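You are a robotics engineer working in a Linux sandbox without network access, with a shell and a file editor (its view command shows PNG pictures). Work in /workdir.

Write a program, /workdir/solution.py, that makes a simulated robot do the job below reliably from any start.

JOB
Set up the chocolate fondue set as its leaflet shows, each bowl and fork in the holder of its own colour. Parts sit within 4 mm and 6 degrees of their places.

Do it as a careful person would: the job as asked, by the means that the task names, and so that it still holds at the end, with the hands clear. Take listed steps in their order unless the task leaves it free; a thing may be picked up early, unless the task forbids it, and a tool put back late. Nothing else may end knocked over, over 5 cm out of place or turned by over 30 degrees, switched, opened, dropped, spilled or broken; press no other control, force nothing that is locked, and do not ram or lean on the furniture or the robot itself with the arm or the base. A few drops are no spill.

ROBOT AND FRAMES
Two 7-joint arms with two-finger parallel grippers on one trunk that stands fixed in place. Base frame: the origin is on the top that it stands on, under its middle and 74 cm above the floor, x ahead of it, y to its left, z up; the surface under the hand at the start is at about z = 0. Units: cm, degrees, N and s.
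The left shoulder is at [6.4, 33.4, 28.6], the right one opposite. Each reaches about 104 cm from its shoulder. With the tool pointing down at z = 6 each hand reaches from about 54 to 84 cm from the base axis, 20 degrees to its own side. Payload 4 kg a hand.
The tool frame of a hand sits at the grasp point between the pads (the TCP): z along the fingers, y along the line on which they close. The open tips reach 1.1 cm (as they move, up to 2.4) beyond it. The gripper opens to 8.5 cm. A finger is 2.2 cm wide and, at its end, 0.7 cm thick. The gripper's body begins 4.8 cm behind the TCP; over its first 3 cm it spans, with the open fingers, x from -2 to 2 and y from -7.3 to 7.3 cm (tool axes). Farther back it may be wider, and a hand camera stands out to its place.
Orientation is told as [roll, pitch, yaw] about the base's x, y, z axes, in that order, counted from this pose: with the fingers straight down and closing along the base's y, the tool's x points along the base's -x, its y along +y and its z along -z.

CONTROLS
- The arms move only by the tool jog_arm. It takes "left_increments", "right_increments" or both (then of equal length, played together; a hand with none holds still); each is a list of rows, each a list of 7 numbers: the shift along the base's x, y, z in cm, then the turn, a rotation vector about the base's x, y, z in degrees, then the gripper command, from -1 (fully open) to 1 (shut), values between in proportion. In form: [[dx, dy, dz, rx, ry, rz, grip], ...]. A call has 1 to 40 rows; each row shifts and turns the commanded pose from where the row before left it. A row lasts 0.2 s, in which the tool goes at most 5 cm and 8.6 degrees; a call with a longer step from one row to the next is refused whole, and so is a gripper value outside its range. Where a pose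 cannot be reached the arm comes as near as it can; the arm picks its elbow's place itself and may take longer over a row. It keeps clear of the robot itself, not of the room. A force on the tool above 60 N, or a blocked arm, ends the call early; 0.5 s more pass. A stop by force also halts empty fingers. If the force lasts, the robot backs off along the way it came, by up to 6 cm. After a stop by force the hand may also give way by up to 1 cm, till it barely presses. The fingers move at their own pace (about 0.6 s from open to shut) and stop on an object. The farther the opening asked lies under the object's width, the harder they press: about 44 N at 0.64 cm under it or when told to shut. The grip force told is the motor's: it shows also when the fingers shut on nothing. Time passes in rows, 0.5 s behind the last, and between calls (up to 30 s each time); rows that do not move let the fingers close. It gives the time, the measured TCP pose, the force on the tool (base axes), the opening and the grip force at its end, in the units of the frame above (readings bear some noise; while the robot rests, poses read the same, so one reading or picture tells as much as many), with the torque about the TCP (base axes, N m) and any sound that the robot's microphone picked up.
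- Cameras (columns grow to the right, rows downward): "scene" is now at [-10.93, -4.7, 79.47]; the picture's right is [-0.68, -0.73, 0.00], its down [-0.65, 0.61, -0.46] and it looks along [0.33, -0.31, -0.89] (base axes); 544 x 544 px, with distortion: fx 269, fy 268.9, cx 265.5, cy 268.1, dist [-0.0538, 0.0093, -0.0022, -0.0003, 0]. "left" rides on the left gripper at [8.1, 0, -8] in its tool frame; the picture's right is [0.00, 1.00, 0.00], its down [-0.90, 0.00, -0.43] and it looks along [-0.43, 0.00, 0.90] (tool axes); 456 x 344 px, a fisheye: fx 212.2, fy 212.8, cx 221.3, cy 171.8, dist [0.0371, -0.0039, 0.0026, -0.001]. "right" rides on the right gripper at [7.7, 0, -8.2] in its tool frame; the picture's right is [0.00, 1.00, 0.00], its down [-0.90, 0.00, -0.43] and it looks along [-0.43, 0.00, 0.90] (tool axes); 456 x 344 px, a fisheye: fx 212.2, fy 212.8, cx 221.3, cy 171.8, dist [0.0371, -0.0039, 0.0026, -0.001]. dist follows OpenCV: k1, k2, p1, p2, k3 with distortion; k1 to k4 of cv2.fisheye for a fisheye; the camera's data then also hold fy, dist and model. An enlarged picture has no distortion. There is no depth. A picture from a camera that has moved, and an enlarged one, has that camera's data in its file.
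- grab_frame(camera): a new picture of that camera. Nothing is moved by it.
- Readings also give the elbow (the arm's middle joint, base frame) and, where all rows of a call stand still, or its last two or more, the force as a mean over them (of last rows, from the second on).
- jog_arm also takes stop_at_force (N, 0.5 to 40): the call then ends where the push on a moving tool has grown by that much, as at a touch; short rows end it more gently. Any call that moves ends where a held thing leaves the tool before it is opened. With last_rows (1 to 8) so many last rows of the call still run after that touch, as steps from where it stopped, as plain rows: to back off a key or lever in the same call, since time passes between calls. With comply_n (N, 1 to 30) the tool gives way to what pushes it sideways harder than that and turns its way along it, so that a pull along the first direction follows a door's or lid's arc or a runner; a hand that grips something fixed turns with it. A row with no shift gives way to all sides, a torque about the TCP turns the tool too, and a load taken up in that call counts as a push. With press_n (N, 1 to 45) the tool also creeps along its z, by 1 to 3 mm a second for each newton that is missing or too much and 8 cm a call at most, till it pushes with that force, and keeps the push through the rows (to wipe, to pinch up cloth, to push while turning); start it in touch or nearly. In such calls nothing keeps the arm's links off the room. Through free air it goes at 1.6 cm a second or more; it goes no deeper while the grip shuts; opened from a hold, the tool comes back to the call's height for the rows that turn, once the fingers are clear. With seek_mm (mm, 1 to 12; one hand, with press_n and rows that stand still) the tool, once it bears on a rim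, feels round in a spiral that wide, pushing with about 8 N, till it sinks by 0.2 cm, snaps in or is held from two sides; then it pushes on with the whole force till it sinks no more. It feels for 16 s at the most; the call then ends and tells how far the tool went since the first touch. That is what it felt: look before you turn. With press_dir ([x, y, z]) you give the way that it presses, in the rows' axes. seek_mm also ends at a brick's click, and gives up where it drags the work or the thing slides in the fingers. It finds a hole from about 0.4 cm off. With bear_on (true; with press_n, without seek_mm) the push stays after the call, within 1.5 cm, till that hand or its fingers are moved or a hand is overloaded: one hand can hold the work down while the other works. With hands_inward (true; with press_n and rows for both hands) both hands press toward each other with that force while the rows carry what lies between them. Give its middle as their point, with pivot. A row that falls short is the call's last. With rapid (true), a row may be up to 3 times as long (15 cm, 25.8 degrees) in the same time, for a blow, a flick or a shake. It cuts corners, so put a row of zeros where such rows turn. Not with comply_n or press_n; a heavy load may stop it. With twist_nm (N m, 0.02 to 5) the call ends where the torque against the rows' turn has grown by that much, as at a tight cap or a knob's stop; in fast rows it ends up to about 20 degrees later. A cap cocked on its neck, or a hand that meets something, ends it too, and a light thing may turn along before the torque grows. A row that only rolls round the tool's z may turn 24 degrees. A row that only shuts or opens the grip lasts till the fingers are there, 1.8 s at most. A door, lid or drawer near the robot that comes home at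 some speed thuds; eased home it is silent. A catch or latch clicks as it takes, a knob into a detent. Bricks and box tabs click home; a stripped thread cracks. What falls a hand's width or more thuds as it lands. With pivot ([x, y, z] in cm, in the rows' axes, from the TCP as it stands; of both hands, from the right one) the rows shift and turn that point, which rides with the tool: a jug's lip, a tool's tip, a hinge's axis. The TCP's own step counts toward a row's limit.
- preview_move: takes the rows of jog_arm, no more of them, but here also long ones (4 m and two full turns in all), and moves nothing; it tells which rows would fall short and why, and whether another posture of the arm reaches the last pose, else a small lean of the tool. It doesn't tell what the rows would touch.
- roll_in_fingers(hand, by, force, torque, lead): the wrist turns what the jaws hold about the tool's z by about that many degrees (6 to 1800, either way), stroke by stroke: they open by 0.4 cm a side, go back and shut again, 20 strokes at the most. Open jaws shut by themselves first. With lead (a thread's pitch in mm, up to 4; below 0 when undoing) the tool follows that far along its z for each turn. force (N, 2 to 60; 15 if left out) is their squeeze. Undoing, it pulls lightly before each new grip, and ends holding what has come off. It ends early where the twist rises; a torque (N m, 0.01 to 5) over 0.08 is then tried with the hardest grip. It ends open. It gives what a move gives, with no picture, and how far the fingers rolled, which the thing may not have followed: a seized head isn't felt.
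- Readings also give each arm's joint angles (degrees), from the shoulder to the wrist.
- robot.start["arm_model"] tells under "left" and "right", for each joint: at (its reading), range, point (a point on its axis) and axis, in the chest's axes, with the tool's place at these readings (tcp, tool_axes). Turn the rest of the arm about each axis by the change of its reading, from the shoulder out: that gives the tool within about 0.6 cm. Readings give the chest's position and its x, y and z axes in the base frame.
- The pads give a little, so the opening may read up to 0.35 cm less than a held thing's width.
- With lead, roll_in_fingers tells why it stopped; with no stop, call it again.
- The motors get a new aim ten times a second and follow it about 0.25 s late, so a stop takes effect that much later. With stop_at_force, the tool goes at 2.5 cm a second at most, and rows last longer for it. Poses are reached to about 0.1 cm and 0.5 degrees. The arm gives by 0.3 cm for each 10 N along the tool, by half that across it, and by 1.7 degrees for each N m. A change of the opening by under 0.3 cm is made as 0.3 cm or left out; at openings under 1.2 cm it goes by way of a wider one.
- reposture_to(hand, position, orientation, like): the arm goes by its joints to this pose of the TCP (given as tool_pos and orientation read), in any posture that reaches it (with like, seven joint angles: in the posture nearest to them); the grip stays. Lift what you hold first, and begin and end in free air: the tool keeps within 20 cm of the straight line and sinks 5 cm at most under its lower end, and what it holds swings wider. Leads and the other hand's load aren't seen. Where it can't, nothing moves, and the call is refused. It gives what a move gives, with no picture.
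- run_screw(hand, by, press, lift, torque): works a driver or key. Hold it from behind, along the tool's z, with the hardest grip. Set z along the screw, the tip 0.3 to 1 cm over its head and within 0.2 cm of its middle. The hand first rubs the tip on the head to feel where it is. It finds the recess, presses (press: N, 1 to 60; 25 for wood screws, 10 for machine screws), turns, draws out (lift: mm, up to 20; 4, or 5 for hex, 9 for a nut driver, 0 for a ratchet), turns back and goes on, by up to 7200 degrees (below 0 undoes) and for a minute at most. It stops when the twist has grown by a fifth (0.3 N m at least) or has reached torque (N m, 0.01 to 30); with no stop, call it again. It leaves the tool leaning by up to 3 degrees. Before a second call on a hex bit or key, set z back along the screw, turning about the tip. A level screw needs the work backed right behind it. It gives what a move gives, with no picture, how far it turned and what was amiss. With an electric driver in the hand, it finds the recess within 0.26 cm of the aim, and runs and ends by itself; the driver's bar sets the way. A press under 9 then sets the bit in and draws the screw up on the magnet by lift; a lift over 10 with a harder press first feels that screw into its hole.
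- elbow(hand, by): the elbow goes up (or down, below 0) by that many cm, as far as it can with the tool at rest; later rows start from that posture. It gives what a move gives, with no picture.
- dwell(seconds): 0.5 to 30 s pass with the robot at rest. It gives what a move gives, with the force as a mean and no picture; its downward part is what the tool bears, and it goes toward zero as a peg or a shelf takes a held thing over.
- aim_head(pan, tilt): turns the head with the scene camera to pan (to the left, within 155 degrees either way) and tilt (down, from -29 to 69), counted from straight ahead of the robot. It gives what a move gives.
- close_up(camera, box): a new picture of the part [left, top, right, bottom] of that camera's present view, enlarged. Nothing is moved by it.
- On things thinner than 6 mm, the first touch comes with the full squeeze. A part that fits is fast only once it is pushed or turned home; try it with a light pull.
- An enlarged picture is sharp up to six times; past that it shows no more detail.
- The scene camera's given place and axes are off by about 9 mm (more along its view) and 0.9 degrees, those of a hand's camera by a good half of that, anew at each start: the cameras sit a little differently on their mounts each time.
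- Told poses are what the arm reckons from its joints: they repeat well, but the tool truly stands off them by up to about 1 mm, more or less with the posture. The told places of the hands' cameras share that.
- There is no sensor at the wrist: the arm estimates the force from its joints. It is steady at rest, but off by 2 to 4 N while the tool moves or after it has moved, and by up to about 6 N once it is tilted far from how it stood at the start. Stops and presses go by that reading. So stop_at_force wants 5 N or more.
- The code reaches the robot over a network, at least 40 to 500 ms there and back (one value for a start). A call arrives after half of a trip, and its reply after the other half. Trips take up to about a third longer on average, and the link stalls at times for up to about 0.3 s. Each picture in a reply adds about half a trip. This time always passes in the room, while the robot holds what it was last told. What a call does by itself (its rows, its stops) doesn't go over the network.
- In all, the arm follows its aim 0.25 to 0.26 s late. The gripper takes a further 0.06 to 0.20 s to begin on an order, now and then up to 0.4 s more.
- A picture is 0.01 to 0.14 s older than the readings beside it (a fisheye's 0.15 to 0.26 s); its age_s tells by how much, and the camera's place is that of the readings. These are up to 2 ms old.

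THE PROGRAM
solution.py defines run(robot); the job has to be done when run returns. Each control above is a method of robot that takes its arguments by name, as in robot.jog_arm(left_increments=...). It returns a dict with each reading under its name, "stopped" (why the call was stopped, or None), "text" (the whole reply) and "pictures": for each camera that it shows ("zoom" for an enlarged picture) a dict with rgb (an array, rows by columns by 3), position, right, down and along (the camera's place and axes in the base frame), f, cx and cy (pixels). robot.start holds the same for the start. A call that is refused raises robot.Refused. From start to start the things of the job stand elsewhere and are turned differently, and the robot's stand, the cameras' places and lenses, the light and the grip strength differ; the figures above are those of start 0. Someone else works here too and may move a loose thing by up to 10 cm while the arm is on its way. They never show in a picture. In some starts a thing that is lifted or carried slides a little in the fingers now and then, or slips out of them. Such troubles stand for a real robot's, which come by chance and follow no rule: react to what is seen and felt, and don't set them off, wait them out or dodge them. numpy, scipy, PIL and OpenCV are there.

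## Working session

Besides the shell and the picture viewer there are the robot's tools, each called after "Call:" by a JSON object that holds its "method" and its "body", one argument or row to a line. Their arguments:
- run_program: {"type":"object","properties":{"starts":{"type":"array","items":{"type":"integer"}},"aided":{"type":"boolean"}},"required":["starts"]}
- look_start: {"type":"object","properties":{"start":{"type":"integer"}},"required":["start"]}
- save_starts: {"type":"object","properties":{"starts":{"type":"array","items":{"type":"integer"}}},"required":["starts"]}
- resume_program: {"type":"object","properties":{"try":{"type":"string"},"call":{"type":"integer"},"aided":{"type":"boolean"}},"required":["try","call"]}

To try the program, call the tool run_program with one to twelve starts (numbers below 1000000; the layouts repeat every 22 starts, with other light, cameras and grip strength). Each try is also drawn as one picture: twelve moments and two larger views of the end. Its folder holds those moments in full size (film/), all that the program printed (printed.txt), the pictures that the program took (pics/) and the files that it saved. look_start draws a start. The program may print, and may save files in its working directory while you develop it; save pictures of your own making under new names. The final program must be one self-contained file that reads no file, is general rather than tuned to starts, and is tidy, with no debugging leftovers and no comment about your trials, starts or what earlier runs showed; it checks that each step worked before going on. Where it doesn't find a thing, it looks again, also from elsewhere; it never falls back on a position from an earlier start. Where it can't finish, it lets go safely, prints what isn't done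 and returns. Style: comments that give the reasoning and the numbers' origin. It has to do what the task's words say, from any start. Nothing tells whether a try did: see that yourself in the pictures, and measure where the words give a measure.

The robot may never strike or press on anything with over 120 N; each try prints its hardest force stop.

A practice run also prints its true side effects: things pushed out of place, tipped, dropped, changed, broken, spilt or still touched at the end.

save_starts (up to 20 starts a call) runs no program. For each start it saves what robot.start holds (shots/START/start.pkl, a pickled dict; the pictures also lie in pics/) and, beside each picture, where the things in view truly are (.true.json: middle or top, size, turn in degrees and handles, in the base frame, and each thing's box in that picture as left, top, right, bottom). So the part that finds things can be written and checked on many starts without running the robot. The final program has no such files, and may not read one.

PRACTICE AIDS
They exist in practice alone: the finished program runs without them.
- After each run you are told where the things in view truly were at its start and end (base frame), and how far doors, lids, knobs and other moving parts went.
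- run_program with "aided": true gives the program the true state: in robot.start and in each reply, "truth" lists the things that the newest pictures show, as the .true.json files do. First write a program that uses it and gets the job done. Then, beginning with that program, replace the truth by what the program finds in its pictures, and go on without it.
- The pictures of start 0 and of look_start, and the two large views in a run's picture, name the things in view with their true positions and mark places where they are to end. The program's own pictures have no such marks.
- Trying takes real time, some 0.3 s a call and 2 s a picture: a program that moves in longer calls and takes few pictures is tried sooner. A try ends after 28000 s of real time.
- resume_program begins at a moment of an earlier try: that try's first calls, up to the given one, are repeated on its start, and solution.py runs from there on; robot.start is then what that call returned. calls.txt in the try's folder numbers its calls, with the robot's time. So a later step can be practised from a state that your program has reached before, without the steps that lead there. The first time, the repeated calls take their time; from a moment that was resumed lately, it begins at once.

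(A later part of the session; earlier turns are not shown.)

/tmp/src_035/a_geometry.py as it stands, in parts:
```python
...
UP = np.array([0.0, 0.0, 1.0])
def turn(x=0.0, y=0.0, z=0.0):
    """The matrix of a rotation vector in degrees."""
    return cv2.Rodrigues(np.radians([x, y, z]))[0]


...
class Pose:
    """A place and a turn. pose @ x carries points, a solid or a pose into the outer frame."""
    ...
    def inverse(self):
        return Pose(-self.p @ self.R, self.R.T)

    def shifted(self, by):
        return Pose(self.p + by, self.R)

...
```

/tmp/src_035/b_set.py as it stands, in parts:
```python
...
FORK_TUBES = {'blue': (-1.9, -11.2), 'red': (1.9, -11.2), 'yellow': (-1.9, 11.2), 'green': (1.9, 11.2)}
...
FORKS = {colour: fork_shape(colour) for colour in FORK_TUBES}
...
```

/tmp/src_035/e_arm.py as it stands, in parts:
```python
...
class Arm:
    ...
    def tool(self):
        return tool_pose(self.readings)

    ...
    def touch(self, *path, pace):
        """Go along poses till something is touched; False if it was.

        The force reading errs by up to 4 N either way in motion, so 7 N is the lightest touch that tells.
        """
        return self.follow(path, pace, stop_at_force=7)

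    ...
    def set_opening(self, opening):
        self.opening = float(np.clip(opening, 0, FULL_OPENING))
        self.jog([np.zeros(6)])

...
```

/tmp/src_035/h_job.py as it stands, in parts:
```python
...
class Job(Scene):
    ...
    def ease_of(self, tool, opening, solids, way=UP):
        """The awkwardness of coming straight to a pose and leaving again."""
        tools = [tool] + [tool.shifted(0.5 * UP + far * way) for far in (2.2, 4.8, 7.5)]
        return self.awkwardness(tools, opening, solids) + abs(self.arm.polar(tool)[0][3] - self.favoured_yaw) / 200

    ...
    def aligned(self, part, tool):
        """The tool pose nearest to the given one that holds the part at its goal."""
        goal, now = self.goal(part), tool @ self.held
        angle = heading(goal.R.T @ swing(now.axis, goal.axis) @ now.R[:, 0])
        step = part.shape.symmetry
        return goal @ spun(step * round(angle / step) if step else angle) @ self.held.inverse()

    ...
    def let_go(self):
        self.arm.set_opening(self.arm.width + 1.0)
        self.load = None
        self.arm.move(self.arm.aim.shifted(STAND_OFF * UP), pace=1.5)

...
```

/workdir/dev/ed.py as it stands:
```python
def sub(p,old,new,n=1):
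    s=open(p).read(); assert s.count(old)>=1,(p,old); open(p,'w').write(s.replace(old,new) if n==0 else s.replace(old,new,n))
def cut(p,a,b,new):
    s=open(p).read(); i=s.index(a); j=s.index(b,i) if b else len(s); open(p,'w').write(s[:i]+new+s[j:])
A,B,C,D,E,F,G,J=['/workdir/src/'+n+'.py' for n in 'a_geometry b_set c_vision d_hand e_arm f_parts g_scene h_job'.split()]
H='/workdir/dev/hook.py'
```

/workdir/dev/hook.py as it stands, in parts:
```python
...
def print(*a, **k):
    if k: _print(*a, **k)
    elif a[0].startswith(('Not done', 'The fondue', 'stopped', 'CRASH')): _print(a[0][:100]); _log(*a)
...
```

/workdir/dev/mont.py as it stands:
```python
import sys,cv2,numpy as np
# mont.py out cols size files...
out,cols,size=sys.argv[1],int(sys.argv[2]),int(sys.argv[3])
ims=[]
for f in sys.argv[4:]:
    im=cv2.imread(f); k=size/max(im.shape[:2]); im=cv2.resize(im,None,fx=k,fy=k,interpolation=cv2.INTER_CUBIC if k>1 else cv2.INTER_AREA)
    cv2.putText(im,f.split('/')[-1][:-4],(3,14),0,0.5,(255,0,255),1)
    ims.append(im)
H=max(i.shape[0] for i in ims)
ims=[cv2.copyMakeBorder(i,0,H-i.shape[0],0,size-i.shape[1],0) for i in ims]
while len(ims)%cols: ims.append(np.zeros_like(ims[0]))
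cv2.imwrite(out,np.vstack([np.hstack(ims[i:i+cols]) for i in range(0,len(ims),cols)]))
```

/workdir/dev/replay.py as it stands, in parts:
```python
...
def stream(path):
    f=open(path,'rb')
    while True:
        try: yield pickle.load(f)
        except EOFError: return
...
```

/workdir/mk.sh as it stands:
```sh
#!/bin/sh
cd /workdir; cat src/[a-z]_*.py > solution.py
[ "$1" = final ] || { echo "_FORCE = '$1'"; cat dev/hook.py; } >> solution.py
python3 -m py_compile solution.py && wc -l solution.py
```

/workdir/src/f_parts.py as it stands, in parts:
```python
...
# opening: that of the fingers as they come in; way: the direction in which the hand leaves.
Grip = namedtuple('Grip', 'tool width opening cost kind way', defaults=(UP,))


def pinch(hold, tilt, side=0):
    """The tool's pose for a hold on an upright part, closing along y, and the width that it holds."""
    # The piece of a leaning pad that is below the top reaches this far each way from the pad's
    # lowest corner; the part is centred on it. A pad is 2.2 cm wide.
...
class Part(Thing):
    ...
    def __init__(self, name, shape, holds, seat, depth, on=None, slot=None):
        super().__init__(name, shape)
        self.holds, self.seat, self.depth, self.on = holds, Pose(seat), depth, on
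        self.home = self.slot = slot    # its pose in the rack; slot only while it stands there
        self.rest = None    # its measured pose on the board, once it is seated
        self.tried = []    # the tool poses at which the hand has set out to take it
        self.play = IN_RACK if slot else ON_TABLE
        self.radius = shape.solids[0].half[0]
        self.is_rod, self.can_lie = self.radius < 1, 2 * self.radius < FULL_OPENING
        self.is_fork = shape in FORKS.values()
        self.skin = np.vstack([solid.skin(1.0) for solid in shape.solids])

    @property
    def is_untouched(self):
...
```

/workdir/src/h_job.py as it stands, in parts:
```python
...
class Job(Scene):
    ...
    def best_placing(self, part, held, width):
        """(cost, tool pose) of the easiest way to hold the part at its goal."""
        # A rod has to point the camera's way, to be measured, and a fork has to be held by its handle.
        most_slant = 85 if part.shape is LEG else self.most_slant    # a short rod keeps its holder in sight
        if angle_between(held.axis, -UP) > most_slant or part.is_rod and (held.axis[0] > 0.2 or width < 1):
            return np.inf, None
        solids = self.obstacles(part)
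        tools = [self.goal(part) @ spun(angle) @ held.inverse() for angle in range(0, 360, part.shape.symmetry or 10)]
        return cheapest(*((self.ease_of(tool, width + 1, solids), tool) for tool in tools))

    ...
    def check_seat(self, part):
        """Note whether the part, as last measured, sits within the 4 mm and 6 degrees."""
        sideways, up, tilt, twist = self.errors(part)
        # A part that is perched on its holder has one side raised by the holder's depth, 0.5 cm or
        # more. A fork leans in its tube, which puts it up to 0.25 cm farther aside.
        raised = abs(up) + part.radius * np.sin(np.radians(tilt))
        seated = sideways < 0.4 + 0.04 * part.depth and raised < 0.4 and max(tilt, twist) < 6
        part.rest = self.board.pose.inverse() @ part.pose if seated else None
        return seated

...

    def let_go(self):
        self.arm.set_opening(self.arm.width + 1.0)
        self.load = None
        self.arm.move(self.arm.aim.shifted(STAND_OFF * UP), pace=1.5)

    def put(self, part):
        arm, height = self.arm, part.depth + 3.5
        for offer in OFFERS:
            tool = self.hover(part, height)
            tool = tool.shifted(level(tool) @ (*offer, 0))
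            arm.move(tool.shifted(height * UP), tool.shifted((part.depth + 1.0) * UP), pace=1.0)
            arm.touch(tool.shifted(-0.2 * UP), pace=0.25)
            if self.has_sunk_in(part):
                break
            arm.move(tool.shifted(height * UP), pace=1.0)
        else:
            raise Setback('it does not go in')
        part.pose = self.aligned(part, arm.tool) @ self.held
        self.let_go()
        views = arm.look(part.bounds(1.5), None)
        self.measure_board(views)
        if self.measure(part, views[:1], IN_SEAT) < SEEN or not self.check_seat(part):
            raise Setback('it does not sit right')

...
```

```bash
cd /workdir; cat > /tmp/fk2.py <<'EOF'
import sys;sys.path.insert(0,'/workdir/dev')
from replay import *
for d in sorted(glob.glob('/workdir/runs/028*'))[:7]:
    calls=list(stream(d+'/rec.pkl')); print(d)
    for col,xy in FORK_TUBES.items():
        out=[];B=None; w=0; rack=[]
        for n,c in enumerate(calls):
            w=c[2].get('right_grip_width',w)
            T={t['name']:t for t in c[2].get('truth',[])}
            if 'fondue board' in T: b=T['fondue board']; B=Pose((*b['centre'][:2],0),turn(z=b['yaw']-90))
            t=T.get(col+' fondue fork')
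            if t and B:
                o=(B.inverse()@np.array(t['centre']))[:2]-xy
                s='%s t%d y%d z%.1f'%(np.round(o,2),t['tilt'],t['yaw'],t['centre'][2])
                if np.hypot(*o)<1:
                    if not out or out[-1][1]!=s: out.append((n,s))
                elif t['centre'][2]<9 and (not rack or rack[-1]!=t['tilt']): rack.append(t['tilt'])
        print('  ',col,'rack',rack,' | '.join('#%d %s'%x for x in out))
EOF
python3 /tmp/fk2.py; sed -n '/== blue fork/,/PUT blue fork/p' runs/028_start34/log.txt | cut -c1-200; python3 dev/mont.py /tmp/a.png 4 456 runs/028_start34/dbg/*fork_h.png
```

```text
/workdir/runs/028_start34
   blue rack [] 
   red rack [3, 4] #323 [-0. -0.] t0 y-9 z18.7 | #327 [-0. -0.] t0 y-9 z16.2 | #328 [-0. -0.] t0 y-9 z9.4 | #330 [-0.  -0.1] t0 y-9 z9.4 | #332 [-0.   0.2] t2 y-10 z9.4 | #333 [0.1 0.3] t2 y-11 z9.4
   yellow rack [3, 4] #347 [0.1 0.1] t0 y40 z18.9 | #348 [0.  0.1] t0 y40 z18.9 | #351 [0.  0.1] t0 y41 z16.3 | #352 [0.  0.1] t0 y41 z9.4 | #353 [0.  0.1] t0 y40 z9.4 | #356 [ 0.2 -0.2] t2 y40 z9.4 | #357 [ 0.3 -0.2] t2 y40 z9.4
   green rack [3] #370 [-0.  0.] t0 y40 z18.8 | #374 [-0.  0.] t0 y41 z16.4 | #375 [-0.   0.1] t0 y40 z9.4 | #376 [0.1 0.1] t0 y40 z9.4 | #379 [-0.2  0.3] t3 y37 z9.4 | #380 [-0.3  0.2] t3 y37 z9.4
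/workdir/runs/028_start35
   blue rack [] 
   red rack [3, 4] #341 [-0.08 -0.01] t0 y-8 z18.8 | #342 [ 0.02 -0.02] t0 y-8 z18.9 | #345 [ 0.02 -0.02] t0 y-8 z16.3 | #346 [ 0.02 -0.02] t0 y-8 z9.4 | #350 [0.03 0.28] t2 y-9 z9.4 | #351 [0.04 0.38] t2 y-10 z9.4
   yellow rack [3, 4] #365 [-0.12  0.02] t0 y44 z18.8 | #366 [-0.12 -0.08] t0 y44 z18.8 | #369 [-0.02  0.02] t0 y44 z16.3 | #370 [-0.02  0.02] t0 y44 z9.4 | #374 [-0.2   0.23] t2 y44 z9.4 | #375 [-0.4   0.24] t3 y44 z9.4
   green rack [3, 4] #388 [-0.11  0.12] t0 y45 z18.9 | #392 [-0.11  0.02] t0 y45 z16.3 | #393 [-0.11  0.12] t0 y45 z9.4 | #397 [ 0.18 -0.19] t2 y44 z9.4 | #398 [ 0.08 -0.19] t2 y44 z9.4
/workdir/runs/028_start36
   blue rack [] 
   red rack [3, 4, 3] #361 [0.2 0.1] t0 y1 z18.9 | #362 [0.2 0.1] t0 y0 z18.8 | #365 [0.1 0.1] t0 y0 z16.3 | #366 [0.1 0.1] t0 y0 z9.4 | #367 [ 0.1 -0. ] t0 y0 z9.4 | #370 [ 0.1 -0.2] t2 y0 z9.4 | #371 [ 0.1 -0.4] t3 y-1 z9.3
   yellow rack [3] #385 [-0.1 -0. ] t0 y10 z18.8 | #386 [-0.1 -0. ] t0 y10 z18.7 | #389 [ 0.  -0.1] t0 y10 z16.3 | #390 [ 0.  -0.1] t0 y10 z9.4 | #394 [ 0.1 -0.3] t2 y10 z9.4 | #395 [ 0.  -0.4] t2 y10 z9.4
   green rack [3] #408 [-0. -0.] t0 y20 z18.8 | #412 [-0. -0.] t0 y20 z16.2 | #413 [-0. -0.] t0 y20 z9.4 | #414 [ 0.1 -0. ] t0 y20 z9.4 | #417 [ 0.1 -0.3] t2 y20 z9.4
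/workdir/runs/028_start37
   blue rack [] 
   red rack [3] #345 [0.05 0.17] t0 y-39 z19.0 | #349 [0.16 0.09] t0 y-39 z16.3 | #350 [0.07 0.07] t0 y-39 z9.3 | #354 [ 0.29 -0.1 ] t2 y-40 z9.4 | #355 [ 0.29 -0.1 ] t2 y-41 z9.4
   yellow rack [3] #370 [0.   0.14] t0 y-29 z18.8 | #374 [0.02 0.04] t1 y-29 z16.3 | #375 [0.02 0.04] t1 y-29 z9.4 | #379 [0.05 0.45] t4 y-29 z9.4
   green rack [3, 4, 3] #395 [-0.02 -0.07] t0 y1 z18.9 | #399 [0.06 0.05] t0 y1 z16.4 | #400 [-0.03  0.03] t0 y1 z9.4 | #404 [0.26 0.08] t2 y0 z9.4 | #405 [0.36 0.09] t2 y-3 z9.4
/workdir/runs/028_start38
   blue rack [] 
   red rack [3] #316 [0.1  0.03] t0 y-21 z18.8 | #320 [-0.01  0.13] t0 y-21 z16.3 | #321 [-0.01  0.13] t0 y-21 z9.4 | #322 [-0.    0.03] t0 y-21 z9.4 | #325 [0.19 0.33] t2 y-21 z9.4 | #326 [-0.1  -0.37] t4 y-20 z9.3
   yellow rack [3, 4] #340 [-0.09 -0.13] t0 y23 z18.9 | #341 [ 0.01 -0.13] t0 y23 z19.0 | #344 [ 0.   -0.03] t0 y23 z16.3 | #345 [ 0.   -0.03] t0 y23 z9.4 | #349 [-0.1   0.17] t2 y23 z9.4 | #350 [-0.2   0.27] t2 y24 z9.4
   green rack [3, 4] #363 [ 0.01 -0.07] t0 y30 z18.7 | #364 [-0.1   0.03] t0 y30 z18.7 | #367 [-0.1   0.03] t0 y30 z16.3 | #368 [-0.1   0.03] t0 y30 z9.4 | #369 [0.   0.03] t0 y30 z9.4 | #372 [ 0.11 -0.26] t2 y29 z9.4 | #373 [ 0.11 -0.26] t2 y28 z9.4
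/workdir/runs/028_start39
   blue rack [] 
   red rack [3, 4] #328 [-0.  -0.1] t0 y19 z18.9 | #329 [ 0.1 -0.1] t0 y19 z18.9 | #332 [-0.1  0.1] t1 y19 z16.2 | #333 [-0. -0.] t1 y19 z9.4 | #337 [ 0.1 -0.3] t3 y16 z9.3 | #338 [-0.  -0.4] t3 y16 z9.3
   yellow rack [3] #353 [-0.1 -0.1] t1 y20 z18.8 | #354 [-0.1  0. ] t1 y20 z18.8 | #357 [0. 0.] t1 y20 z16.3 | #358 [0.  0.1] t1 y20 z9.4 | #362 [0.3 0.2] t3 y20 z9.4 | #363 [ 0.3 -0.3] t4 y20 z9.3
   green rack [3, 4] #376 [-0.  -0.1] t0 y60 z18.7 | #377 [-0.  0.] t0 y60 z18.7 | #380 [-0.  0.] t0 y60 z16.4 | #381 [-0.  -0.1] t0 y60 z9.4 | #385 [ 0.3 -0.2] t2 y60 z9.4
/workdir/runs/028_start40
   blue rack [] 
   red rack [3, 4] #328 [-0. -0.] t0 y-10 z18.9 | #332 [-0.1 -0. ] t0 y-10 z16.3 | #333 [-0.1 -0. ] t0 y-9 z9.4 | #337 [-0.1 -0.2] t2 y-9 z9.4 | #338 [-0.   0.4] t4 y-7 z9.3
   yellow rack [3] #352 [0.  0.1] t1 y50 z18.8 | #353 [0.  0.1] t0 y50 z18.8 | #356 [0.  0.2] t1 y50 z16.3 | #357 [0.1 0.1] t0 y50 z9.4 | #361 [0.  0.1] t0 y50 z9.4
   green rack [3] #375 [-0.   0.1] t0 y40 z18.8 | #376 [-0.1  0.1] t0 y40 z18.8 | #379 [-0.  0.] t0 y40 z16.2 | #380 [-0.  0.] t0 y40 z9.4 | #384 [ 0.2 -0.2] t2 y40 z9.4 | #385 [-0.3  0.3] t5 y38 z9.3
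== blue fork #287 [ 15.04 -23.84   0.8 ] tilt 0.0 cost 1.8 polar [13.09 45.71 15.68 24.4 ] lean 20 slant 20 w 1.2 way [0. 0. 1.] cpu 0.5
    route top 27 n 13 cpu 0.0
    #288 jog 17 rows t=510 [ 15.09 -23.61  22.75] F [2.6, -1.5, 1.9] w 3.04 q [  4  -2 -50 128   4  73  15] 
  measure blue fork 0.95 [ 14.18 -23.89   0.8 ] tilt 3.5 
    #291 jog 1 rows t=512 [ 15.15 -23.61  22.68] F [-1.8, 0.8, -1.2] w 3.04 q [  4   1 -49 127   4  74  16] 
    #292 jog 15 rows t=516 [ 15.12 -23.62  15.66] F [0.0, -1.5, -0.1] w 3.04 q [ 10  14 -50 135  13  58   0] 
  measure blue fork 0.89 [ 14.19 -23.83   0.78] tilt 3.4 
  measure blue fork 0.91 [ 14.18 -23.87   0.79] tilt 3.5 
    #295 jog 1 rows t=519 [ 15.12 -23.62  15.67] F [0.1, -1.6, 0.0] w 1.16 q [ 10  14 -50 135  13  58   0] 
    #296 jog 9 rows t=522 [ 15.1  -23.59  23.67] F [-2.0, 0.2, 0.5] w 1.16 q [  1  -1 -50 126   3  76  18] 
    route top 26 n 37 cpu 0.2
    #297 jog 22 rows t=527 [ 37.71 -33.97  24.83] F [-0.2, -0.8, 0.7] w 1.16 q [-20  23 -29  96  10  84  -1] 
    #298 jog 23 rows t=532 [ 23.27 -52.78  26.07] F [-0.2, -1.1, 2.6] w 1.16 q [-55  13  -7 105   1  83  -2] 
  load 0.93 held [ 4.94 -0.02 14.08] [-0.07  0.13 -0.03] slid [ 0.03 -0.02 -0.01]  cpu 0.2
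  measure board 0.90 [ 25.   -41.44  -0.  ] tilt 0.0 vs truth [ 0.    0.06 -0.  ] tilt 0 foot 0.0 yaw 0
  hover errors [0.06 9.54 0.25 0.  ]
    #302 jog 3 rows t=536 [ 23.29 -52.76  23.53] F [-0.4, -1.6, -0.7] w 1.16 q [-54  15  -7 108   1  78  -2] 
    #303 jog 29 rows t=543 [ 23.29 -52.75  16.5 ] F [-1.1, 0.3, 0.5] w 1.16 q [-54  21  -6 114   2  65  -3] stopped in row 29 (right hand): the force on the tool changed by as mu
  load 0.90 held [ 4.94 -0.02 14.08] [-0.05  0.13 -0.04] slid [ 0.02 -0.02 -0.01]  cpu 0.2
  measure board 0.91 [ 25.02 -41.45   0.02] tilt 0.1 vs truth [0.03 0.04 0.02] tilt 0 foot 0.0 yaw 0
    #307 jog 1 rows t=547 [ 23.3  -52.76  16.49] F [-1.1, 0.2, 0.0] w 2.16 q [-54  21  -6 114   2  65  -3] 
    #308 jog 6 rows t=548 [ 23.26 -52.78  23.5 ] F [-2.1, -1.3, -0.4] w 2.16 q [-54  14  -5 108   1  78  -2] 
  measure board 0.88 [ 24.99 -41.45   0.04] tilt 0.1 vs truth [-0.01  0.05  0.04] tilt 0 foot 0.0 yaw 0
  measure blue fork 0.93 [ 22.96 -52.67   1.58] tilt 1.9 
  SEAT blue fork True [ 0.3  -0.05  1.87  0.  ]
  PUT blue fork t=550
```

View /tmp/a.png

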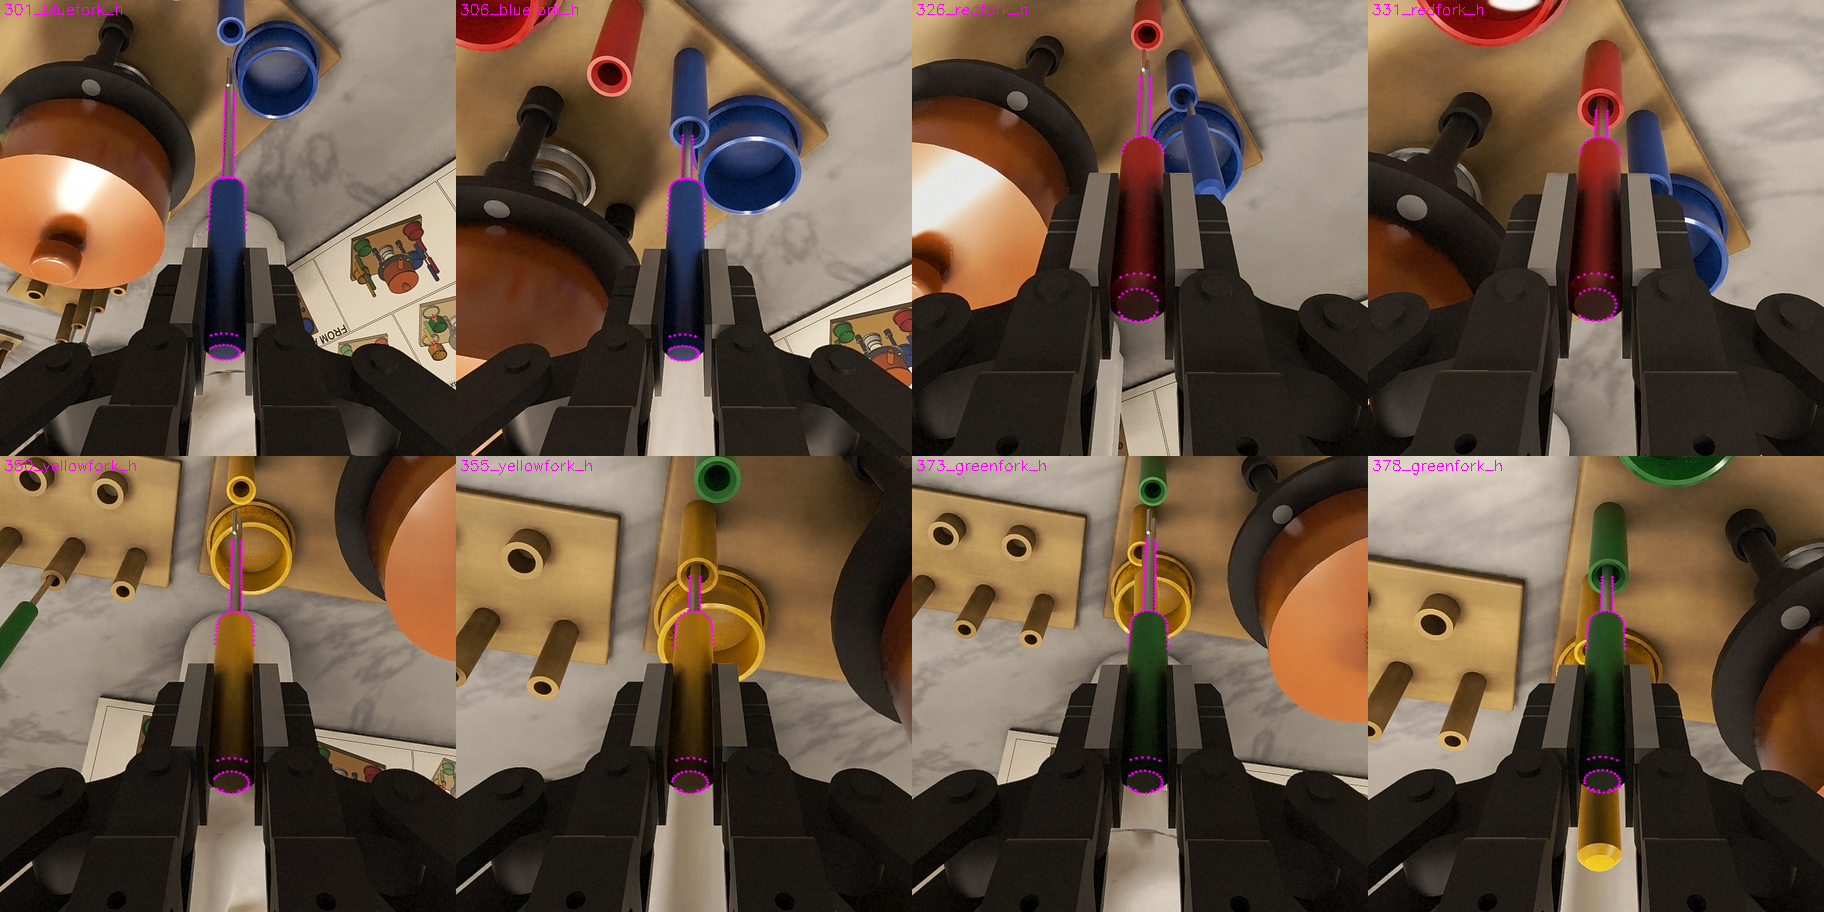

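```bash
cd /workdir; grep -h -B1 "SEAT.*fork" runs/02[5-8]*/log.txt | grep "measure.*fork.*vs truth" | python3 -c "
import sys,re,numpy as np
a=np.array([[float(x) for x in re.findall(r'tilt ([\d.]+)',l)] for l in sys.stdin]); d=a[:,0]-a[:,1]; print(len(a),'measured-true tilt mean %.2f sd %.2f'%(d.mean(),d.std()),np.percentile(d,[0,5,50,95,100]))"
cat > /tmp/e2.py <<'EOF'
import sys; sys.path.insert(0,'dev')
from ed import *
sub(F,'''        self.is_fork = shape in FORKS.values()
''','''        self.is_fork = shape in FORKS.values()
        # How it is turned in its holder before it is let go, and by how much the fingers then open.
        self.lean, self.release = (FORK_LEAN, 1.8) if self.is_fork else (Pose(), 1.0)
''')
sub(F,'''Grip = namedtuple('Grip', 'tool width opening cost kind way', defaults=(UP,))
''','''Grip = namedtuple('Grip', 'tool width opening cost kind way', defaults=(UP,))
# A fork cannot stand on its two prongs: it tips across them, along its x, till the shaft has used up
# its 0.29 cm of play at the tube's mouth. With its foot on the far side, its middle would be 0.45 cm
# off. So it is set down with its foot on the near side, already leaning on the wall: 0.33 cm off.
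FORK_LEAN = Pose((0.15, 0, 0), turn(y=1.3))
''')
sub(J,"self.ease_of(tool, width + 1, solids), tool) for tool in tools","self.ease_of(tool, width + part.release, solids), tool) for tool in tools")
sub(J,'''        # A part that is perched on its holder has one side raised by the holder's depth, 0.5 cm or
        # more. A fork leans in its tube, which puts it up to 0.25 cm farther aside.
        raised = abs(up) + part.radius * np.sin(np.radians(tilt))
        seated = sideways < 0.4 + 0.04 * part.depth and raised < 0.4 and max(tilt, twist) < 6
''','''        # A part that is perched on its holder has one side raised by the holder's depth, 0.5 cm or more.
        raised = abs(up) + part.radius * np.sin(np.radians(tilt))
        # A tube keeps its fork 0.29 cm aside at the mouth, more surely than a picture tells. There
        # the lean decides: at 3.6 degrees the fork's middle, 1.75 cm higher, is 4 mm off.
        most_sideways, most_turn = (0.64, 3.6) if part.is_fork else (0.4 + 0.04 * part.depth, 6)
        seated = sideways < most_sideways and raised < 0.4 and max(tilt, twist) < most_turn
''')
sub(J,'''    def let_go(self):
        self.arm.set_opening(self.arm.width + 1.0)
''','''    def let_go(self, wider=1.0):
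        self.arm.set_opening(self.arm.width + wider)
''')
sub(J,'''            arm.touch(tool.shifted(-0.2 * UP), pace=0.25)
''','''            leaned = tool @ self.held @ part.lean @ self.held.inverse()
            arm.touch(tool.shifted(part.depth / 2 * UP), leaned.shifted(-0.2 * UP), pace=0.25)
''')
sub(J,'''        part.pose = self.aligned(part, arm.tool) @ self.held
        self.let_go()
''','''        part.pose = self.aligned(part, arm.tool) @ self.held @ part.lean
        self.let_go(part.release)
''')
EOF
python3 /tmp/e2.py; awk 'length>120' src/*.py; ./mk.sh ''; sed -n 1,75p src/a_geometry.py; sed -n 80,200p dev/hook.py
```

```text
137 measured-true tilt mean -0.09 sd 0.50 [-1.4 -1.   0.   0.7  1.4]
1951 solution.py
"""Set up the chocolate fondue set in the order of its leaflet, with the right arm and its camera.

The leaflet: burner cup, tea light, three legs, pot ring with its dots up, four bowls, pot with its
handle to the board's front edge, lid, four forks.

Every thing of the set is described by its circles and rods. That one description serves to find
the thing in pictures, to measure it on the table and in the hand, and to keep the hand clear of it.
Each part is measured before it is taken, in the fingers over its holder, and after it is let go.
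A step that fails its check raises a Setback; the part is then looked for and taken anew.

Units are cm, degrees and N. Sizes are those of the set and of the gripper.
"""
from collections import namedtuple
from contextlib import suppress
from copy import copy
from functools import lru_cache
from itertools import compress, product

import cv2
import numpy as np
from scipy.spatial.transform import Rotation

# ---------------------------------------------------------------------------------------- geometry

UP = np.array([0.0, 0.0, 1.0])


def turn(x=0.0, y=0.0, z=0.0):
    """The matrix of a rotation vector in degrees."""
    return cv2.Rodrigues(np.radians([x, y, z]))[0]


def turn_vector(R):
    return Rotation.from_matrix(R).as_rotvec(degrees=True)


def ramp(value, low, high):
    return np.clip((value - low) / (high - low), 0, 1)


def span(half, step):
    return np.arange(-round(half / step), round(half / step) + 1) * step


def grid(*axes):
    """All combinations of the axes' values, the smallest first."""
    steps = np.stack(np.meshgrid(*axes, indexing='ij'), -1).reshape(-1, len(axes))
    return steps[np.argsort(np.abs(steps).sum(1), kind='stable')]


def cheapest(*options):
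    """Of tuples that begin with a cost, the first with the least."""
    return min(options, key=lambda option: option[0])


def unit(v):
    return v / (np.linalg.norm(v, axis=-1, keepdims=True) + 1e-12)


def heading(v):
    return np.degrees(np.arctan2(v[1], v[0]))


def angle_between(a, b):
    return np.degrees(np.arccos(np.clip(unit(a) @ unit(b), -1, 1)))


def wrap(degrees):
    return (degrees + 180) % 360 - 180


def swing(a, b):
    """The shortest turn that takes the direction a to b."""
    axis = np.cross(a, b)
    return turn(*unit(axis if axis.any() else np.roll(a, 1)) * angle_between(a, b))
_wrap(Job, 'settle', lambda s, r, t, part, *a, **k: _log('  PUT' if r else '  !! GAVE UP', part.name, 't=%.0f' % s.arm.robot.t))
def _tk(s, r, t, part): s._h0 = s.held
_wrap(Job, 'take', _tk)
for _n in 'travel', 'look_for': _wrap(Scene, _n, lambda *a, **k: None)
_wrap(Job, 'put', lambda *a, **k: None)
_wrap(Scene, 'calibrate', lambda s, r, t, *a: _log('  seat', s.arm.seat.p, turn_vector(s.arm.seat.R), 'board', s.board.pose.p, _true(s, s.board)))
_wrap(Arm, 'route', lambda s, r, t, *a: _log('    route top %.0f n %d cpu %.1f' % (max(p.p[2] for p in r), len(r), t)))
_sf = search_fallen
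def search_fallen(*a):
    r = _sf(*a); _log('   cands', *['%.2f %s;' % (m, _desc(p)) for m, p in r[:4]]); return r
if _FORCE:
    import re as _re
    _travel, _done = Scene.travel, set()
    def _tr(s, end):
        if s.load and _re.search(_FORCE, s.load.name) and s.load.name not in _done:
            _done.add(s.load.name)
            s.arm.robot.drop = (np.random.default_rng(int(abs(s.arm.aim.p[0]) * 1000)).uniform(0.05, 0.95), s.grip.width)
        _travel(s, end)
    Scene.travel = _tr
    class _Gone(Exception): pass
    _fa = Job.find_again
    def _find_again(s, part, **k):
        try: _fa(s, part, **k)
        except Setback:
            part.misses = getattr(part, 'misses', 0) + 1
            t = [t for t in s.arm.robot.truth if t['name'].split()[0] == part.name.split()[0] and t['name'][-4:] == part.name[-4:]]
            if part.misses > 1 or t and t[0]['centre'][2] < -9: raise _Gone
            raise
    Job.find_again = _find_again
    def _work(s):
        s.survey()
        if 'WIND' in _FORCE:
            a = s.arm; s.travel(a.from_polar((36, 30, 40, 0), FINGERS_DOWN))
            a.readings = a.robot.reposture_to(hand='right', position=a.readings['right_tool_pos'], orientation=a.readings['right_orientation'], like=[-130, -7, -160, 82, 0, 92, 0]); a.aim = a.tool
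            _log('WOUND', a.readings['right_joint angles'])
        for part in s.parts:
            if part.on and not part.on.rest or 'ring' in part.name and not all(p.rest for p in s.parts[2:5]): continue
            try: s.settle(part)
            except _Gone: _log('  !! GONE', part.name)
    Job.work = _work
_wrap(Arm, 'unwind', lambda s, r, t: _log('  UNWOUND', s.readings['right_joint angles'], s.readings['text'][-200:]))
_C = open('cases.pkl', 'wb')
_P = lambda p: None if p is None else (p.p, p.R)
_S = lambda ss: [(_P(x.pose), x.half, x.is_round) for x in ss]
_vi = View.__init__
_ROBOT = [None]
def _vinit(s, picture, camera, tool, screens, white):
    _vi(s, picture, camera, tool, screens, white); s._rec = (_ROBOT[0].n, _S(screens))
View.__init__ = _vinit
def _case(name):
    f = getattr(Scene, name)
    def g(s, *a, **k):
        thing, views = (s.load, a[0]) if name == 'measure_load' else a[:2]
        _pk.dump(dict(kind=name, name=thing.name, args=[tuple(x) if isinstance(x, tuple) else x for x in a[2:]], kw=k, white=s.arm.white, held=_P(s.held), width=s.grip and s.grip.width, slots=[p.name for p in s.parts if p.slot], rests={p.name: _P(p.rest) for p in s.parts}, unknown=_S([s.unknown]),
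                      poses={t.name: _P(t.pose) for t in s.things}, views=[(*v._rec, _P(v.camera), _P(v.tool)) for v in views]), _C); _C.flush()
        return f(s, *a, **k)
    setattr(Scene, name, g)
_case('measure'); _case('measure_load'); _case('find_fallen'); _case('find_standing')
_run = run
_print = print
def print(*a, **k):
    if k: _print(*a, **k)
    elif a[0].startswith(('Not done', 'The fondue', 'stopped', 'CRASH')): _print(a[0][:100]); _log(*a)
def run(robot):
    _ROBOT[0] = _Rec(robot)
    try: _run(_ROBOT[0])
    except BaseException:
        _log(_tb.format_exc()); print('CRASH', _tb.format_exc()[-80:])
```

```bash
cd /workdir; grep -h "SEAT" runs/02[5-8]*/log.txt runs/03[0-4]*/log.txt | grep -v fork | grep True | sed 's/  SEAT //;s/True//;s/\[//;s/\]//' | awk '{print $(NF-3), $1, $2}' | sort -rn | head -8; grep -h "SEAT" runs/02[5-8]*/log.txt runs/03[0-4]*/log.txt | grep -v fork | grep -c True
```

```text
0.36 leg 3
0.35 leg 1
0.32 leg 1
0.3 leg 2
0.3 leg 1
0.3 leg 1
0.29 leg 2
0.28 leg 2
687
```

```bash
cd /workdir; python3 - <<'EOF'
import sys; sys.path.insert(0,'dev')
from ed import *
sub(J,"(0.64, 3.6) if part.is_fork else (0.4 + 0.04 * part.depth, 6)","(0.6, 3.6) if part.is_fork else (0.4, 6)")
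EOF
./mk.sh ''
```

```text
1951 solution.py
```

Call:
{"method": "run_program", "body": {
  "starts": [26,28,29,34,32,25],
  "aided": true
}}

```text
start 26: the program ran to its end; ended at 647 s after 389 calls; force stops 0; side effects: none; picture: runs/036_start26/film.png
truly, at the start (base frame, cm): fondue board middle [25.0, -31.5, 3.8], turned 90.0 degrees; burner cup middle [40.4, -38.5, 1.1], turned -22.0 degrees; tea light middle [25.6, -49.9, 0.8], turned 80.0 degrees; stand leg middle [19.2, -9.4, 4.6], turned 80.0 degrees; stand leg middle [20.1, -4.5, 4.6], turned 80.0 degrees; stand leg middle [20.9, 0.4, 4.6], turned 80.0 degrees; pot ring middle [22.7, -61.2, 0.9], turned 90.0 degrees; fondue pot middle [8.4, -57.0, 3.3], turned -3.0 degrees; fondue pot lid middle [38.1, -56.5, 1.8], turned 104.0 degrees; green dip bowl middle [34.9, -4.1, 1.6], turned 60.0 degrees; green fondue fork middle [15.0, -5.9, 8.5], turned 80.0 degrees; yellow dip bowl middle [41.9, -20.3, 1.6], turned 49.0 degrees; yellow fondue fork middle [15.8, -1.4, 8.5], turned 80.0 degrees; red dip bowl middle [32.0, 6.3, 1.6], turned 11.0 degrees; red fondue fork middle [16.6, 3.1, 8.5], turned 80.0 degrees; blue dip bowl middle [5.1, -21.0, 1.6], turned 72.0 degrees
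truly, at the end (base frame, cm): fondue board middle [25.0, -31.5, 3.8], turned 90.0 degrees; burner cup middle [25.0, -31.4, 2.7], turned -9.0 degrees; tea light middle [25.0, -31.5, 3.8], turned 136.0 degrees; stand leg middle [27.6, -27.0, 5.4], turned 99.0 degrees; stand leg middle [19.8, -31.5, 5.4], turned 99.0 degrees; stand leg middle [27.6, -36.0, 5.4], turned 60.0 degrees; pot ring middle [25.0, -31.5, 8.8], turned -150.0 degrees; fondue pot middle [27.4, -31.5, 12.4], turned 90.0 degrees; fondue pot lid middle [25.0, -31.5, 16.9], turned 146.0 degrees; green dip bowl middle [32.6, -22.0, 3.2], turned 35.0 degrees; green fondue fork middle [27.1, -20.6, 9.4], turned 31.0 degrees; yellow dip bowl middle [17.5, -21.9, 3.2], turned 61.0 degrees; yellow fondue fork middle [23.4, -20.5, 9.4], turned 50.0 degrees; red dip bowl middle [32.6, -41.0, 3.2], turned 50.0 degrees; red fondue fork middle [26.8, -43.0, 9.4], turned -9.0 degrees; blue dip bowl middle [17.5, -41.1, 3.2], turned -48.0 degrees
The fondue set is set up.

start 28: the program ran to its end; ended at 737 s after 394 calls; force stops 0; side effects: none; picture: runs/036_start28/film.png
truly, at the start (base frame, cm): fondue board middle [25.0, -41.5, 3.8], turned 90.0 degrees; burner cup middle [5.6, -49.6, 1.1], turned -61.0 degrees; tea light middle [40.0, -39.5, 0.8], turned 26.0 degrees; stand leg middle [16.4, -17.4, 4.6], turned 87.0 degrees; stand leg middle [16.7, -12.4, 4.6], turned 87.0 degrees; stand leg middle [16.9, -7.4, 4.6], turned 87.0 degrees; pot ring middle [23.7, -68.5, 0.9], turned 104.0 degrees; fondue pot middle [7.6, -65.5, 3.3], turned -178.0 degrees; fondue pot lid middle [40.5, -64.6, 1.8], turned 165.0 degrees; green dip bowl middle [38.6, -22.6, 1.6], turned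 134.0 degrees; green fondue fork middle [11.8, -14.5, 8.5], turned 87.0 degrees; yellow dip bowl middle [32.1, -12.8, 1.6], turned 65.0 degrees; yellow fondue fork middle [12.0, -9.9, 8.5], turned 87.0 degrees; red dip bowl middle [29.5, -21.6, 1.6], turned 32.0 degrees; red fondue fork middle [12.3, -5.3, 8.5], turned 87.0 degrees; blue dip bowl middle [36.9, -3.8, 1.6], turned 129.0 degrees
truly, at the end (base frame, cm): fondue board middle [25.0, -41.5, 3.8], turned 90.0 degrees; burner cup middle [25.0, -41.4, 2.7], turned 36.0 degrees; tea light middle [25.0, -41.5, 3.8], turned 7.0 degrees; stand leg middle [27.6, -37.0, 5.4], turned 69.0 degrees; stand leg middle [19.8, -41.5, 5.4], turned 59.0 degrees; stand leg middle [27.6, -46.0, 5.4], turned 40.0 degrees; pot ring middle [25.1, -41.4, 8.8], turned 90.0 degrees; fondue pot middle [27.5, -41.4, 12.4], turned 90.0 degrees; fondue pot lid middle [25.1, -41.5, 16.9], turned -178.0 degrees; green dip bowl middle [32.5, -32.0, 3.2], turned 127.0 degrees; green fondue fork middle [27.0, -30.6, 9.4], turned 29.0 degrees; yellow dip bowl middle [17.5, -32.0, 3.2], turned 58.0 degrees; yellow fondue fork middle [23.2, -30.6, 9.4], turned 20.0 degrees; red dip bowl middle [32.5, -51.0, 3.2], turned -33.0 degrees; red fondue fork middle [26.8, -53.0, 9.4], turned -20.0 degrees; blue dip bowl middle [17.5, -51.1, 3.2], turned 58.0 degrees
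The fondue set is set up.

start 29: the program ran to its end; ended at 624 s after 387 calls; force stops 0; side effects: none; picture: runs/036_start29/film.png
truly, at the start (base frame, cm): fondue board middle [25.0, -46.5, 3.8], turned 90.0 degrees; burner cup middle [6.3, -53.2, 1.1], turned 15.0 degrees; tea light middle [40.6, -68.3, 0.8], turned 106.0 degrees; stand leg middle [27.5, -21.3, 4.6], turned 74.0 degrees; stand leg middle [28.9, -16.5, 4.6], turned 74.0 degrees; stand leg middle [30.2, -11.7, 4.6], turned 74.0 degrees; pot ring middle [23.8, -76.3, 0.9], turned 93.0 degrees; fondue pot middle [8.5, -71.2, 3.3], turned 13.0 degrees; fondue pot lid middle [39.6, -79.9, 1.8], turned 125.0 degrees; green dip bowl middle [40.9, -28.1, 1.6], turned -61.0 degrees; green fondue fork middle [23.7, -17.4, 8.5], turned 74.0 degrees; yellow dip bowl middle [41.1, -8.9, 1.6], turned -15.0 degrees; yellow fondue fork middle [24.9, -13.0, 8.5], turned 74.0 degrees; red dip bowl middle [41.8, -44.9, 1.6], turned -32.0 degrees; red fondue fork middle [26.2, -8.5, 8.5], turned 74.0 degrees; blue dip bowl middle [39.9, -18.0, 1.6], turned -29.0 degrees
truly, at the end (base frame, cm): fondue board middle [25.0, -46.5, 3.8], turned 90.0 degrees; tea light middle [25.1, -46.5, 3.8], turned 113.0 degrees; stand leg middle [27.6, -42.0, 5.4], turned 58.0 degrees; stand leg middle [19.8, -46.5, 5.4], turned 40.0 degrees; stand leg middle [27.6, -51.0, 5.4], turned 30.0 degrees; pot ring middle [25.0, -46.5, 8.8], turned 90.0 degrees; fondue pot middle [27.6, -46.5, 12.4], turned 90.0 degrees; fondue pot lid middle [25.1, -46.5, 16.9], turned 134.0 degrees; green dip bowl middle [32.6, -37.0, 3.2], turned -63.0 degrees; green fondue fork middle [27.0, -35.6, 9.4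], turned 20.0 degrees; yellow dip bowl middle [17.6, -37.0, 3.2], turned 56.0 degrees; yellow fondue fork middle [23.2, -35.6, 9.4], turned 20.0 degrees; red dip bowl middle [32.5, -56.1, 3.2], turned -45.0 degrees; red fondue fork middle [26.9, -58.1, 9.3], turned 0.0 degrees; blue dip bowl middle [17.4, -56.0, 3.2], turned 169.0 degrees; blue fondue fork middle [23.0, -58.0, 9.4], turned -19.0 degrees
The fondue set is set up.

start 34: the program ran to its end; ended at 665 s after 397 calls; force stops 0; side effects: none; picture: runs/036_start34/film.png
truly, at the start (base frame, cm): fondue board middle [25.0, -41.5, 3.8], turned 90.0 degrees; burner cup middle [41.8, -50.3, 1.1], turned -45.0 degrees; tea light middle [21.2, -59.7, 0.8], turned 91.0 degrees; stand leg middle [19.4, -22.0, 4.6], turned 90.0 degrees; stand leg middle [19.4, -17.0, 4.6], turned 90.0 degrees; stand leg middle [19.4, -12.0, 4.6], turned 90.0 degrees; pot ring middle [22.6, -70.6, 0.9], turned 87.0 degrees; fondue pot middle [6.8, -60.9, 3.3], turned -177.0 degrees; fondue pot lid middle [39.0, -75.3, 1.8], turned 140.0 degrees; green dip bowl middle [42.0, -33.0, 1.6], turned 37.0 degrees; green fondue fork middle [14.6, -19.3, 8.5], turned 90.0 degrees; yellow dip bowl middle [38.1, -4.5, 1.6], turned -63.0 degrees; yellow fondue fork middle [14.6, -14.7, 8.5], turned 90.0 degrees; red dip bowl middle [39.0, -18.9, 1.6], turned 55.0 degrees; red fondue fork middle [14.6, -10.1, 8.5], turned 90.0 degrees; blue dip bowl middle [4.2, -16.0, 1.6], turned 67.0 degrees
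truly, at the end (base frame, cm): fondue board middle [25.0, -41.5, 3.8], turned 90.0 degrees; burner cup middle [25.1, -41.5, 2.7], turned -79.0 degrees; stand leg middle [27.6, -37.0, 5.4], turned 70.0 degrees; stand leg middle [19.8, -41.5, 5.4], turned 60.0 degrees; stand leg middle [27.6, -46.0, 5.4], turned 40.0 degrees; pot ring middle [25.1, -41.4, 8.8], turned 90.0 degrees; fondue pot middle [27.5, -41.4, 12.4], turned 90.0 degrees; fondue pot lid middle [25.1, -41.3, 16.9], turned 166.0 degrees; green dip bowl middle [32.6, -32.0, 3.2], turned 54.0 degrees; green fondue fork middle [27.0, -30.6, 9.4], turned 24.0 degrees; yellow dip bowl middle [17.5, -31.9, 3.2], turned -6.0 degrees; yellow fondue fork middle [23.3, -30.6, 9.4], turned 40.0 degrees; red dip bowl middle [32.5, -51.0, 3.2], turned -3.0 degrees; red fondue fork middle [26.8, -53.0, 9.4], turned -13.0 degrees; blue dip bowl middle [17.4, -51.1, 3.2], turned -172.0 degrees; blue fondue fork middle [22.9, -53.0, 9.4], turned -29.0 degrees
The fondue set is set up.

start 32: the program ran to its end; ended at 713 s after 413 calls; force stops 0; side effects: none; picture: runs/036_start32/film.png
truly, at the start (base frame, cm): fondue board middle [25.3, -40.7, 3.8], turned 92.0 degrees; burner cup middle [38.5, -61.5, 1.1], turned 43.0 degrees; tea light middle [41.3, -51.2, 0.8], turned -10.0 degrees; stand leg middle [12.3, -19.7, 4.6], turned 90.0 degrees; stand leg middle [12.3, -14.7, 4.6], turned 90.0 degrees; stand leg middle [12.4, -9.7, 4.6], turned 90.0 degrees; pot ring middle [22.3, -68.5, 0.9], turned 81.0 degrees; fondue pot middle [7.2, -68.1, 3.3], turned 5.0 degrees; fondue pot lid middle [37.0, -72.5, 1.8], turned 173.0 degrees; green dip bowl middle [29.0, -2.0, 1.6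], turned 169.0 degrees; green fondue fork middle [7.6, -17.0, 8.5], turned 90.0 degrees; yellow dip bowl middle [39.4, -13.0, 1.6], turned -102.0 degrees; yellow fondue fork middle [7.6, -12.4, 8.5], turned 90.0 degrees; red dip bowl middle [8.0, -47.4, 1.6], turned 97.0 degrees; red fondue fork middle [7.6, -7.8, 8.5], turned 90.0 degrees; blue dip bowl middle [26.3, -19.3, 1.6], turned -101.0 degrees
truly, at the end (base frame, cm): fondue board middle [25.3, -40.7, 3.8], turned 92.0 degrees; burner cup middle [25.3, -40.6, 2.7], turned 87.0 degrees; tea light middle [25.3, -40.6, 3.8], turned -6.0 degrees; stand leg middle [27.7, -36.1, 5.4], turned 68.0 degrees; stand leg middle [20.0, -40.8, 5.4], turned 42.0 degrees; stand leg middle [28.0, -45.1, 5.4], turned 47.0 degrees; pot ring middle [25.3, -40.6, 8.8], turned 91.0 degrees; fondue pot middle [27.8, -40.4, 12.4], turned 91.0 degrees; fondue pot lid middle [25.3, -40.6, 16.9], turned -155.0 degrees; green dip bowl middle [32.6, -30.9, 3.2], turned -116.0 degrees; green fondue fork middle [26.9, -29.7, 9.4], turned 22.0 degrees; yellow dip bowl middle [17.5, -31.3, 3.2], turned -114.0 degrees; yellow fondue fork middle [23.1, -29.9, 9.3], turned 22.0 degrees; red dip bowl middle [33.1, -49.9, 3.2], turned 132.0 degrees; red fondue fork middle [27.3, -52.1, 9.4], turned -18.0 degrees; blue dip bowl middle [18.0, -50.4, 3.2], turned -172.0 degrees
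The fondue set is set up.

start 25: the program ran to its end; ended at 691 s after 410 calls; force stops 0; side effects: none; picture: runs/036_start25/film.png
truly, at the start (base frame, cm): fondue board middle [23.4, -51.2, 3.8], turned 89.0 degrees; burner cup middle [5.3, -44.4, 1.1], turned -31.0 degrees; tea light middle [42.2, -62.5, 0.8], turned -157.0 degrees; stand leg middle [19.6, -31.0, 4.6], turned 90.0 degrees; stand leg middle [19.6, -26.0, 4.6], turned 90.0 degrees; stand leg middle [19.6, -21.0, 4.6], turned 90.0 degrees; pot ring middle [23.5, -77.6, 0.9], turned 97.0 degrees; fondue pot middle [8.3, -74.5, 3.3], turned 4.0 degrees; fondue pot lid middle [38.5, -81.5, 1.8], turned -95.0 degrees; green dip bowl middle [40.4, -50.5, 1.6], turned 45.0 degrees; green fondue fork middle [14.9, -28.3, 8.5], turned 90.0 degrees; yellow dip bowl middle [39.7, -18.0, 1.6], turned -61.0 degrees; yellow fondue fork middle [14.9, -23.7, 8.5], turned 90.0 degrees; red dip bowl middle [37.5, -28.7, 1.6], turned -104.0 degrees; red fondue fork middle [14.9, -19.1, 8.5], turned 90.0 degrees; blue dip bowl middle [27.8, -12.6, 1.6], turned -164.0 degrees
truly, at the end (base frame, cm): fondue board middle [23.4, -51.2, 3.8], turned 89.0 degrees; burner cup middle [23.4, -51.3, 2.7], turned 13.0 degrees; tea light middle [23.4, -51.3, 3.8], turned -157.0 degrees; stand leg middle [26.1, -46.8, 5.4], turned 58.0 degrees; stand leg middle [18.2, -51.2, 5.4], turned 28.0 degrees; stand leg middle [26.0, -55.8, 5.4], turned 28.0 degrees; pot ring middle [23.3, -51.3, 8.8], turned 89.0 degrees; fondue pot middle [26.0, -51.3, 12.4], turned 89.0 degrees; fondue pot lid middle [23.5, -51.1, 16.9], turned -91.0 degrees; green dip bowl middle [31.1, -41.8, 3.2],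 turned 78.0 degrees; green fondue fork middle [25.7, -40.2, 9.4], turned 58.0 degrees; yellow dip bowl middle [16.1, -41.6, 3.2], turned -80.0 degrees; yellow fondue fork middle [21.7, -40.3, 9.4], turned 19.0 degrees; red dip bowl middle [30.8, -60.8, 3.2], turned -138.0 degrees; red fondue fork middle [25.2, -62.7, 9.4], turned 18.0 degrees; blue dip bowl middle [15.7, -60.7, 3.2], turned 120.0 degrees
The fondue set is set up.
```

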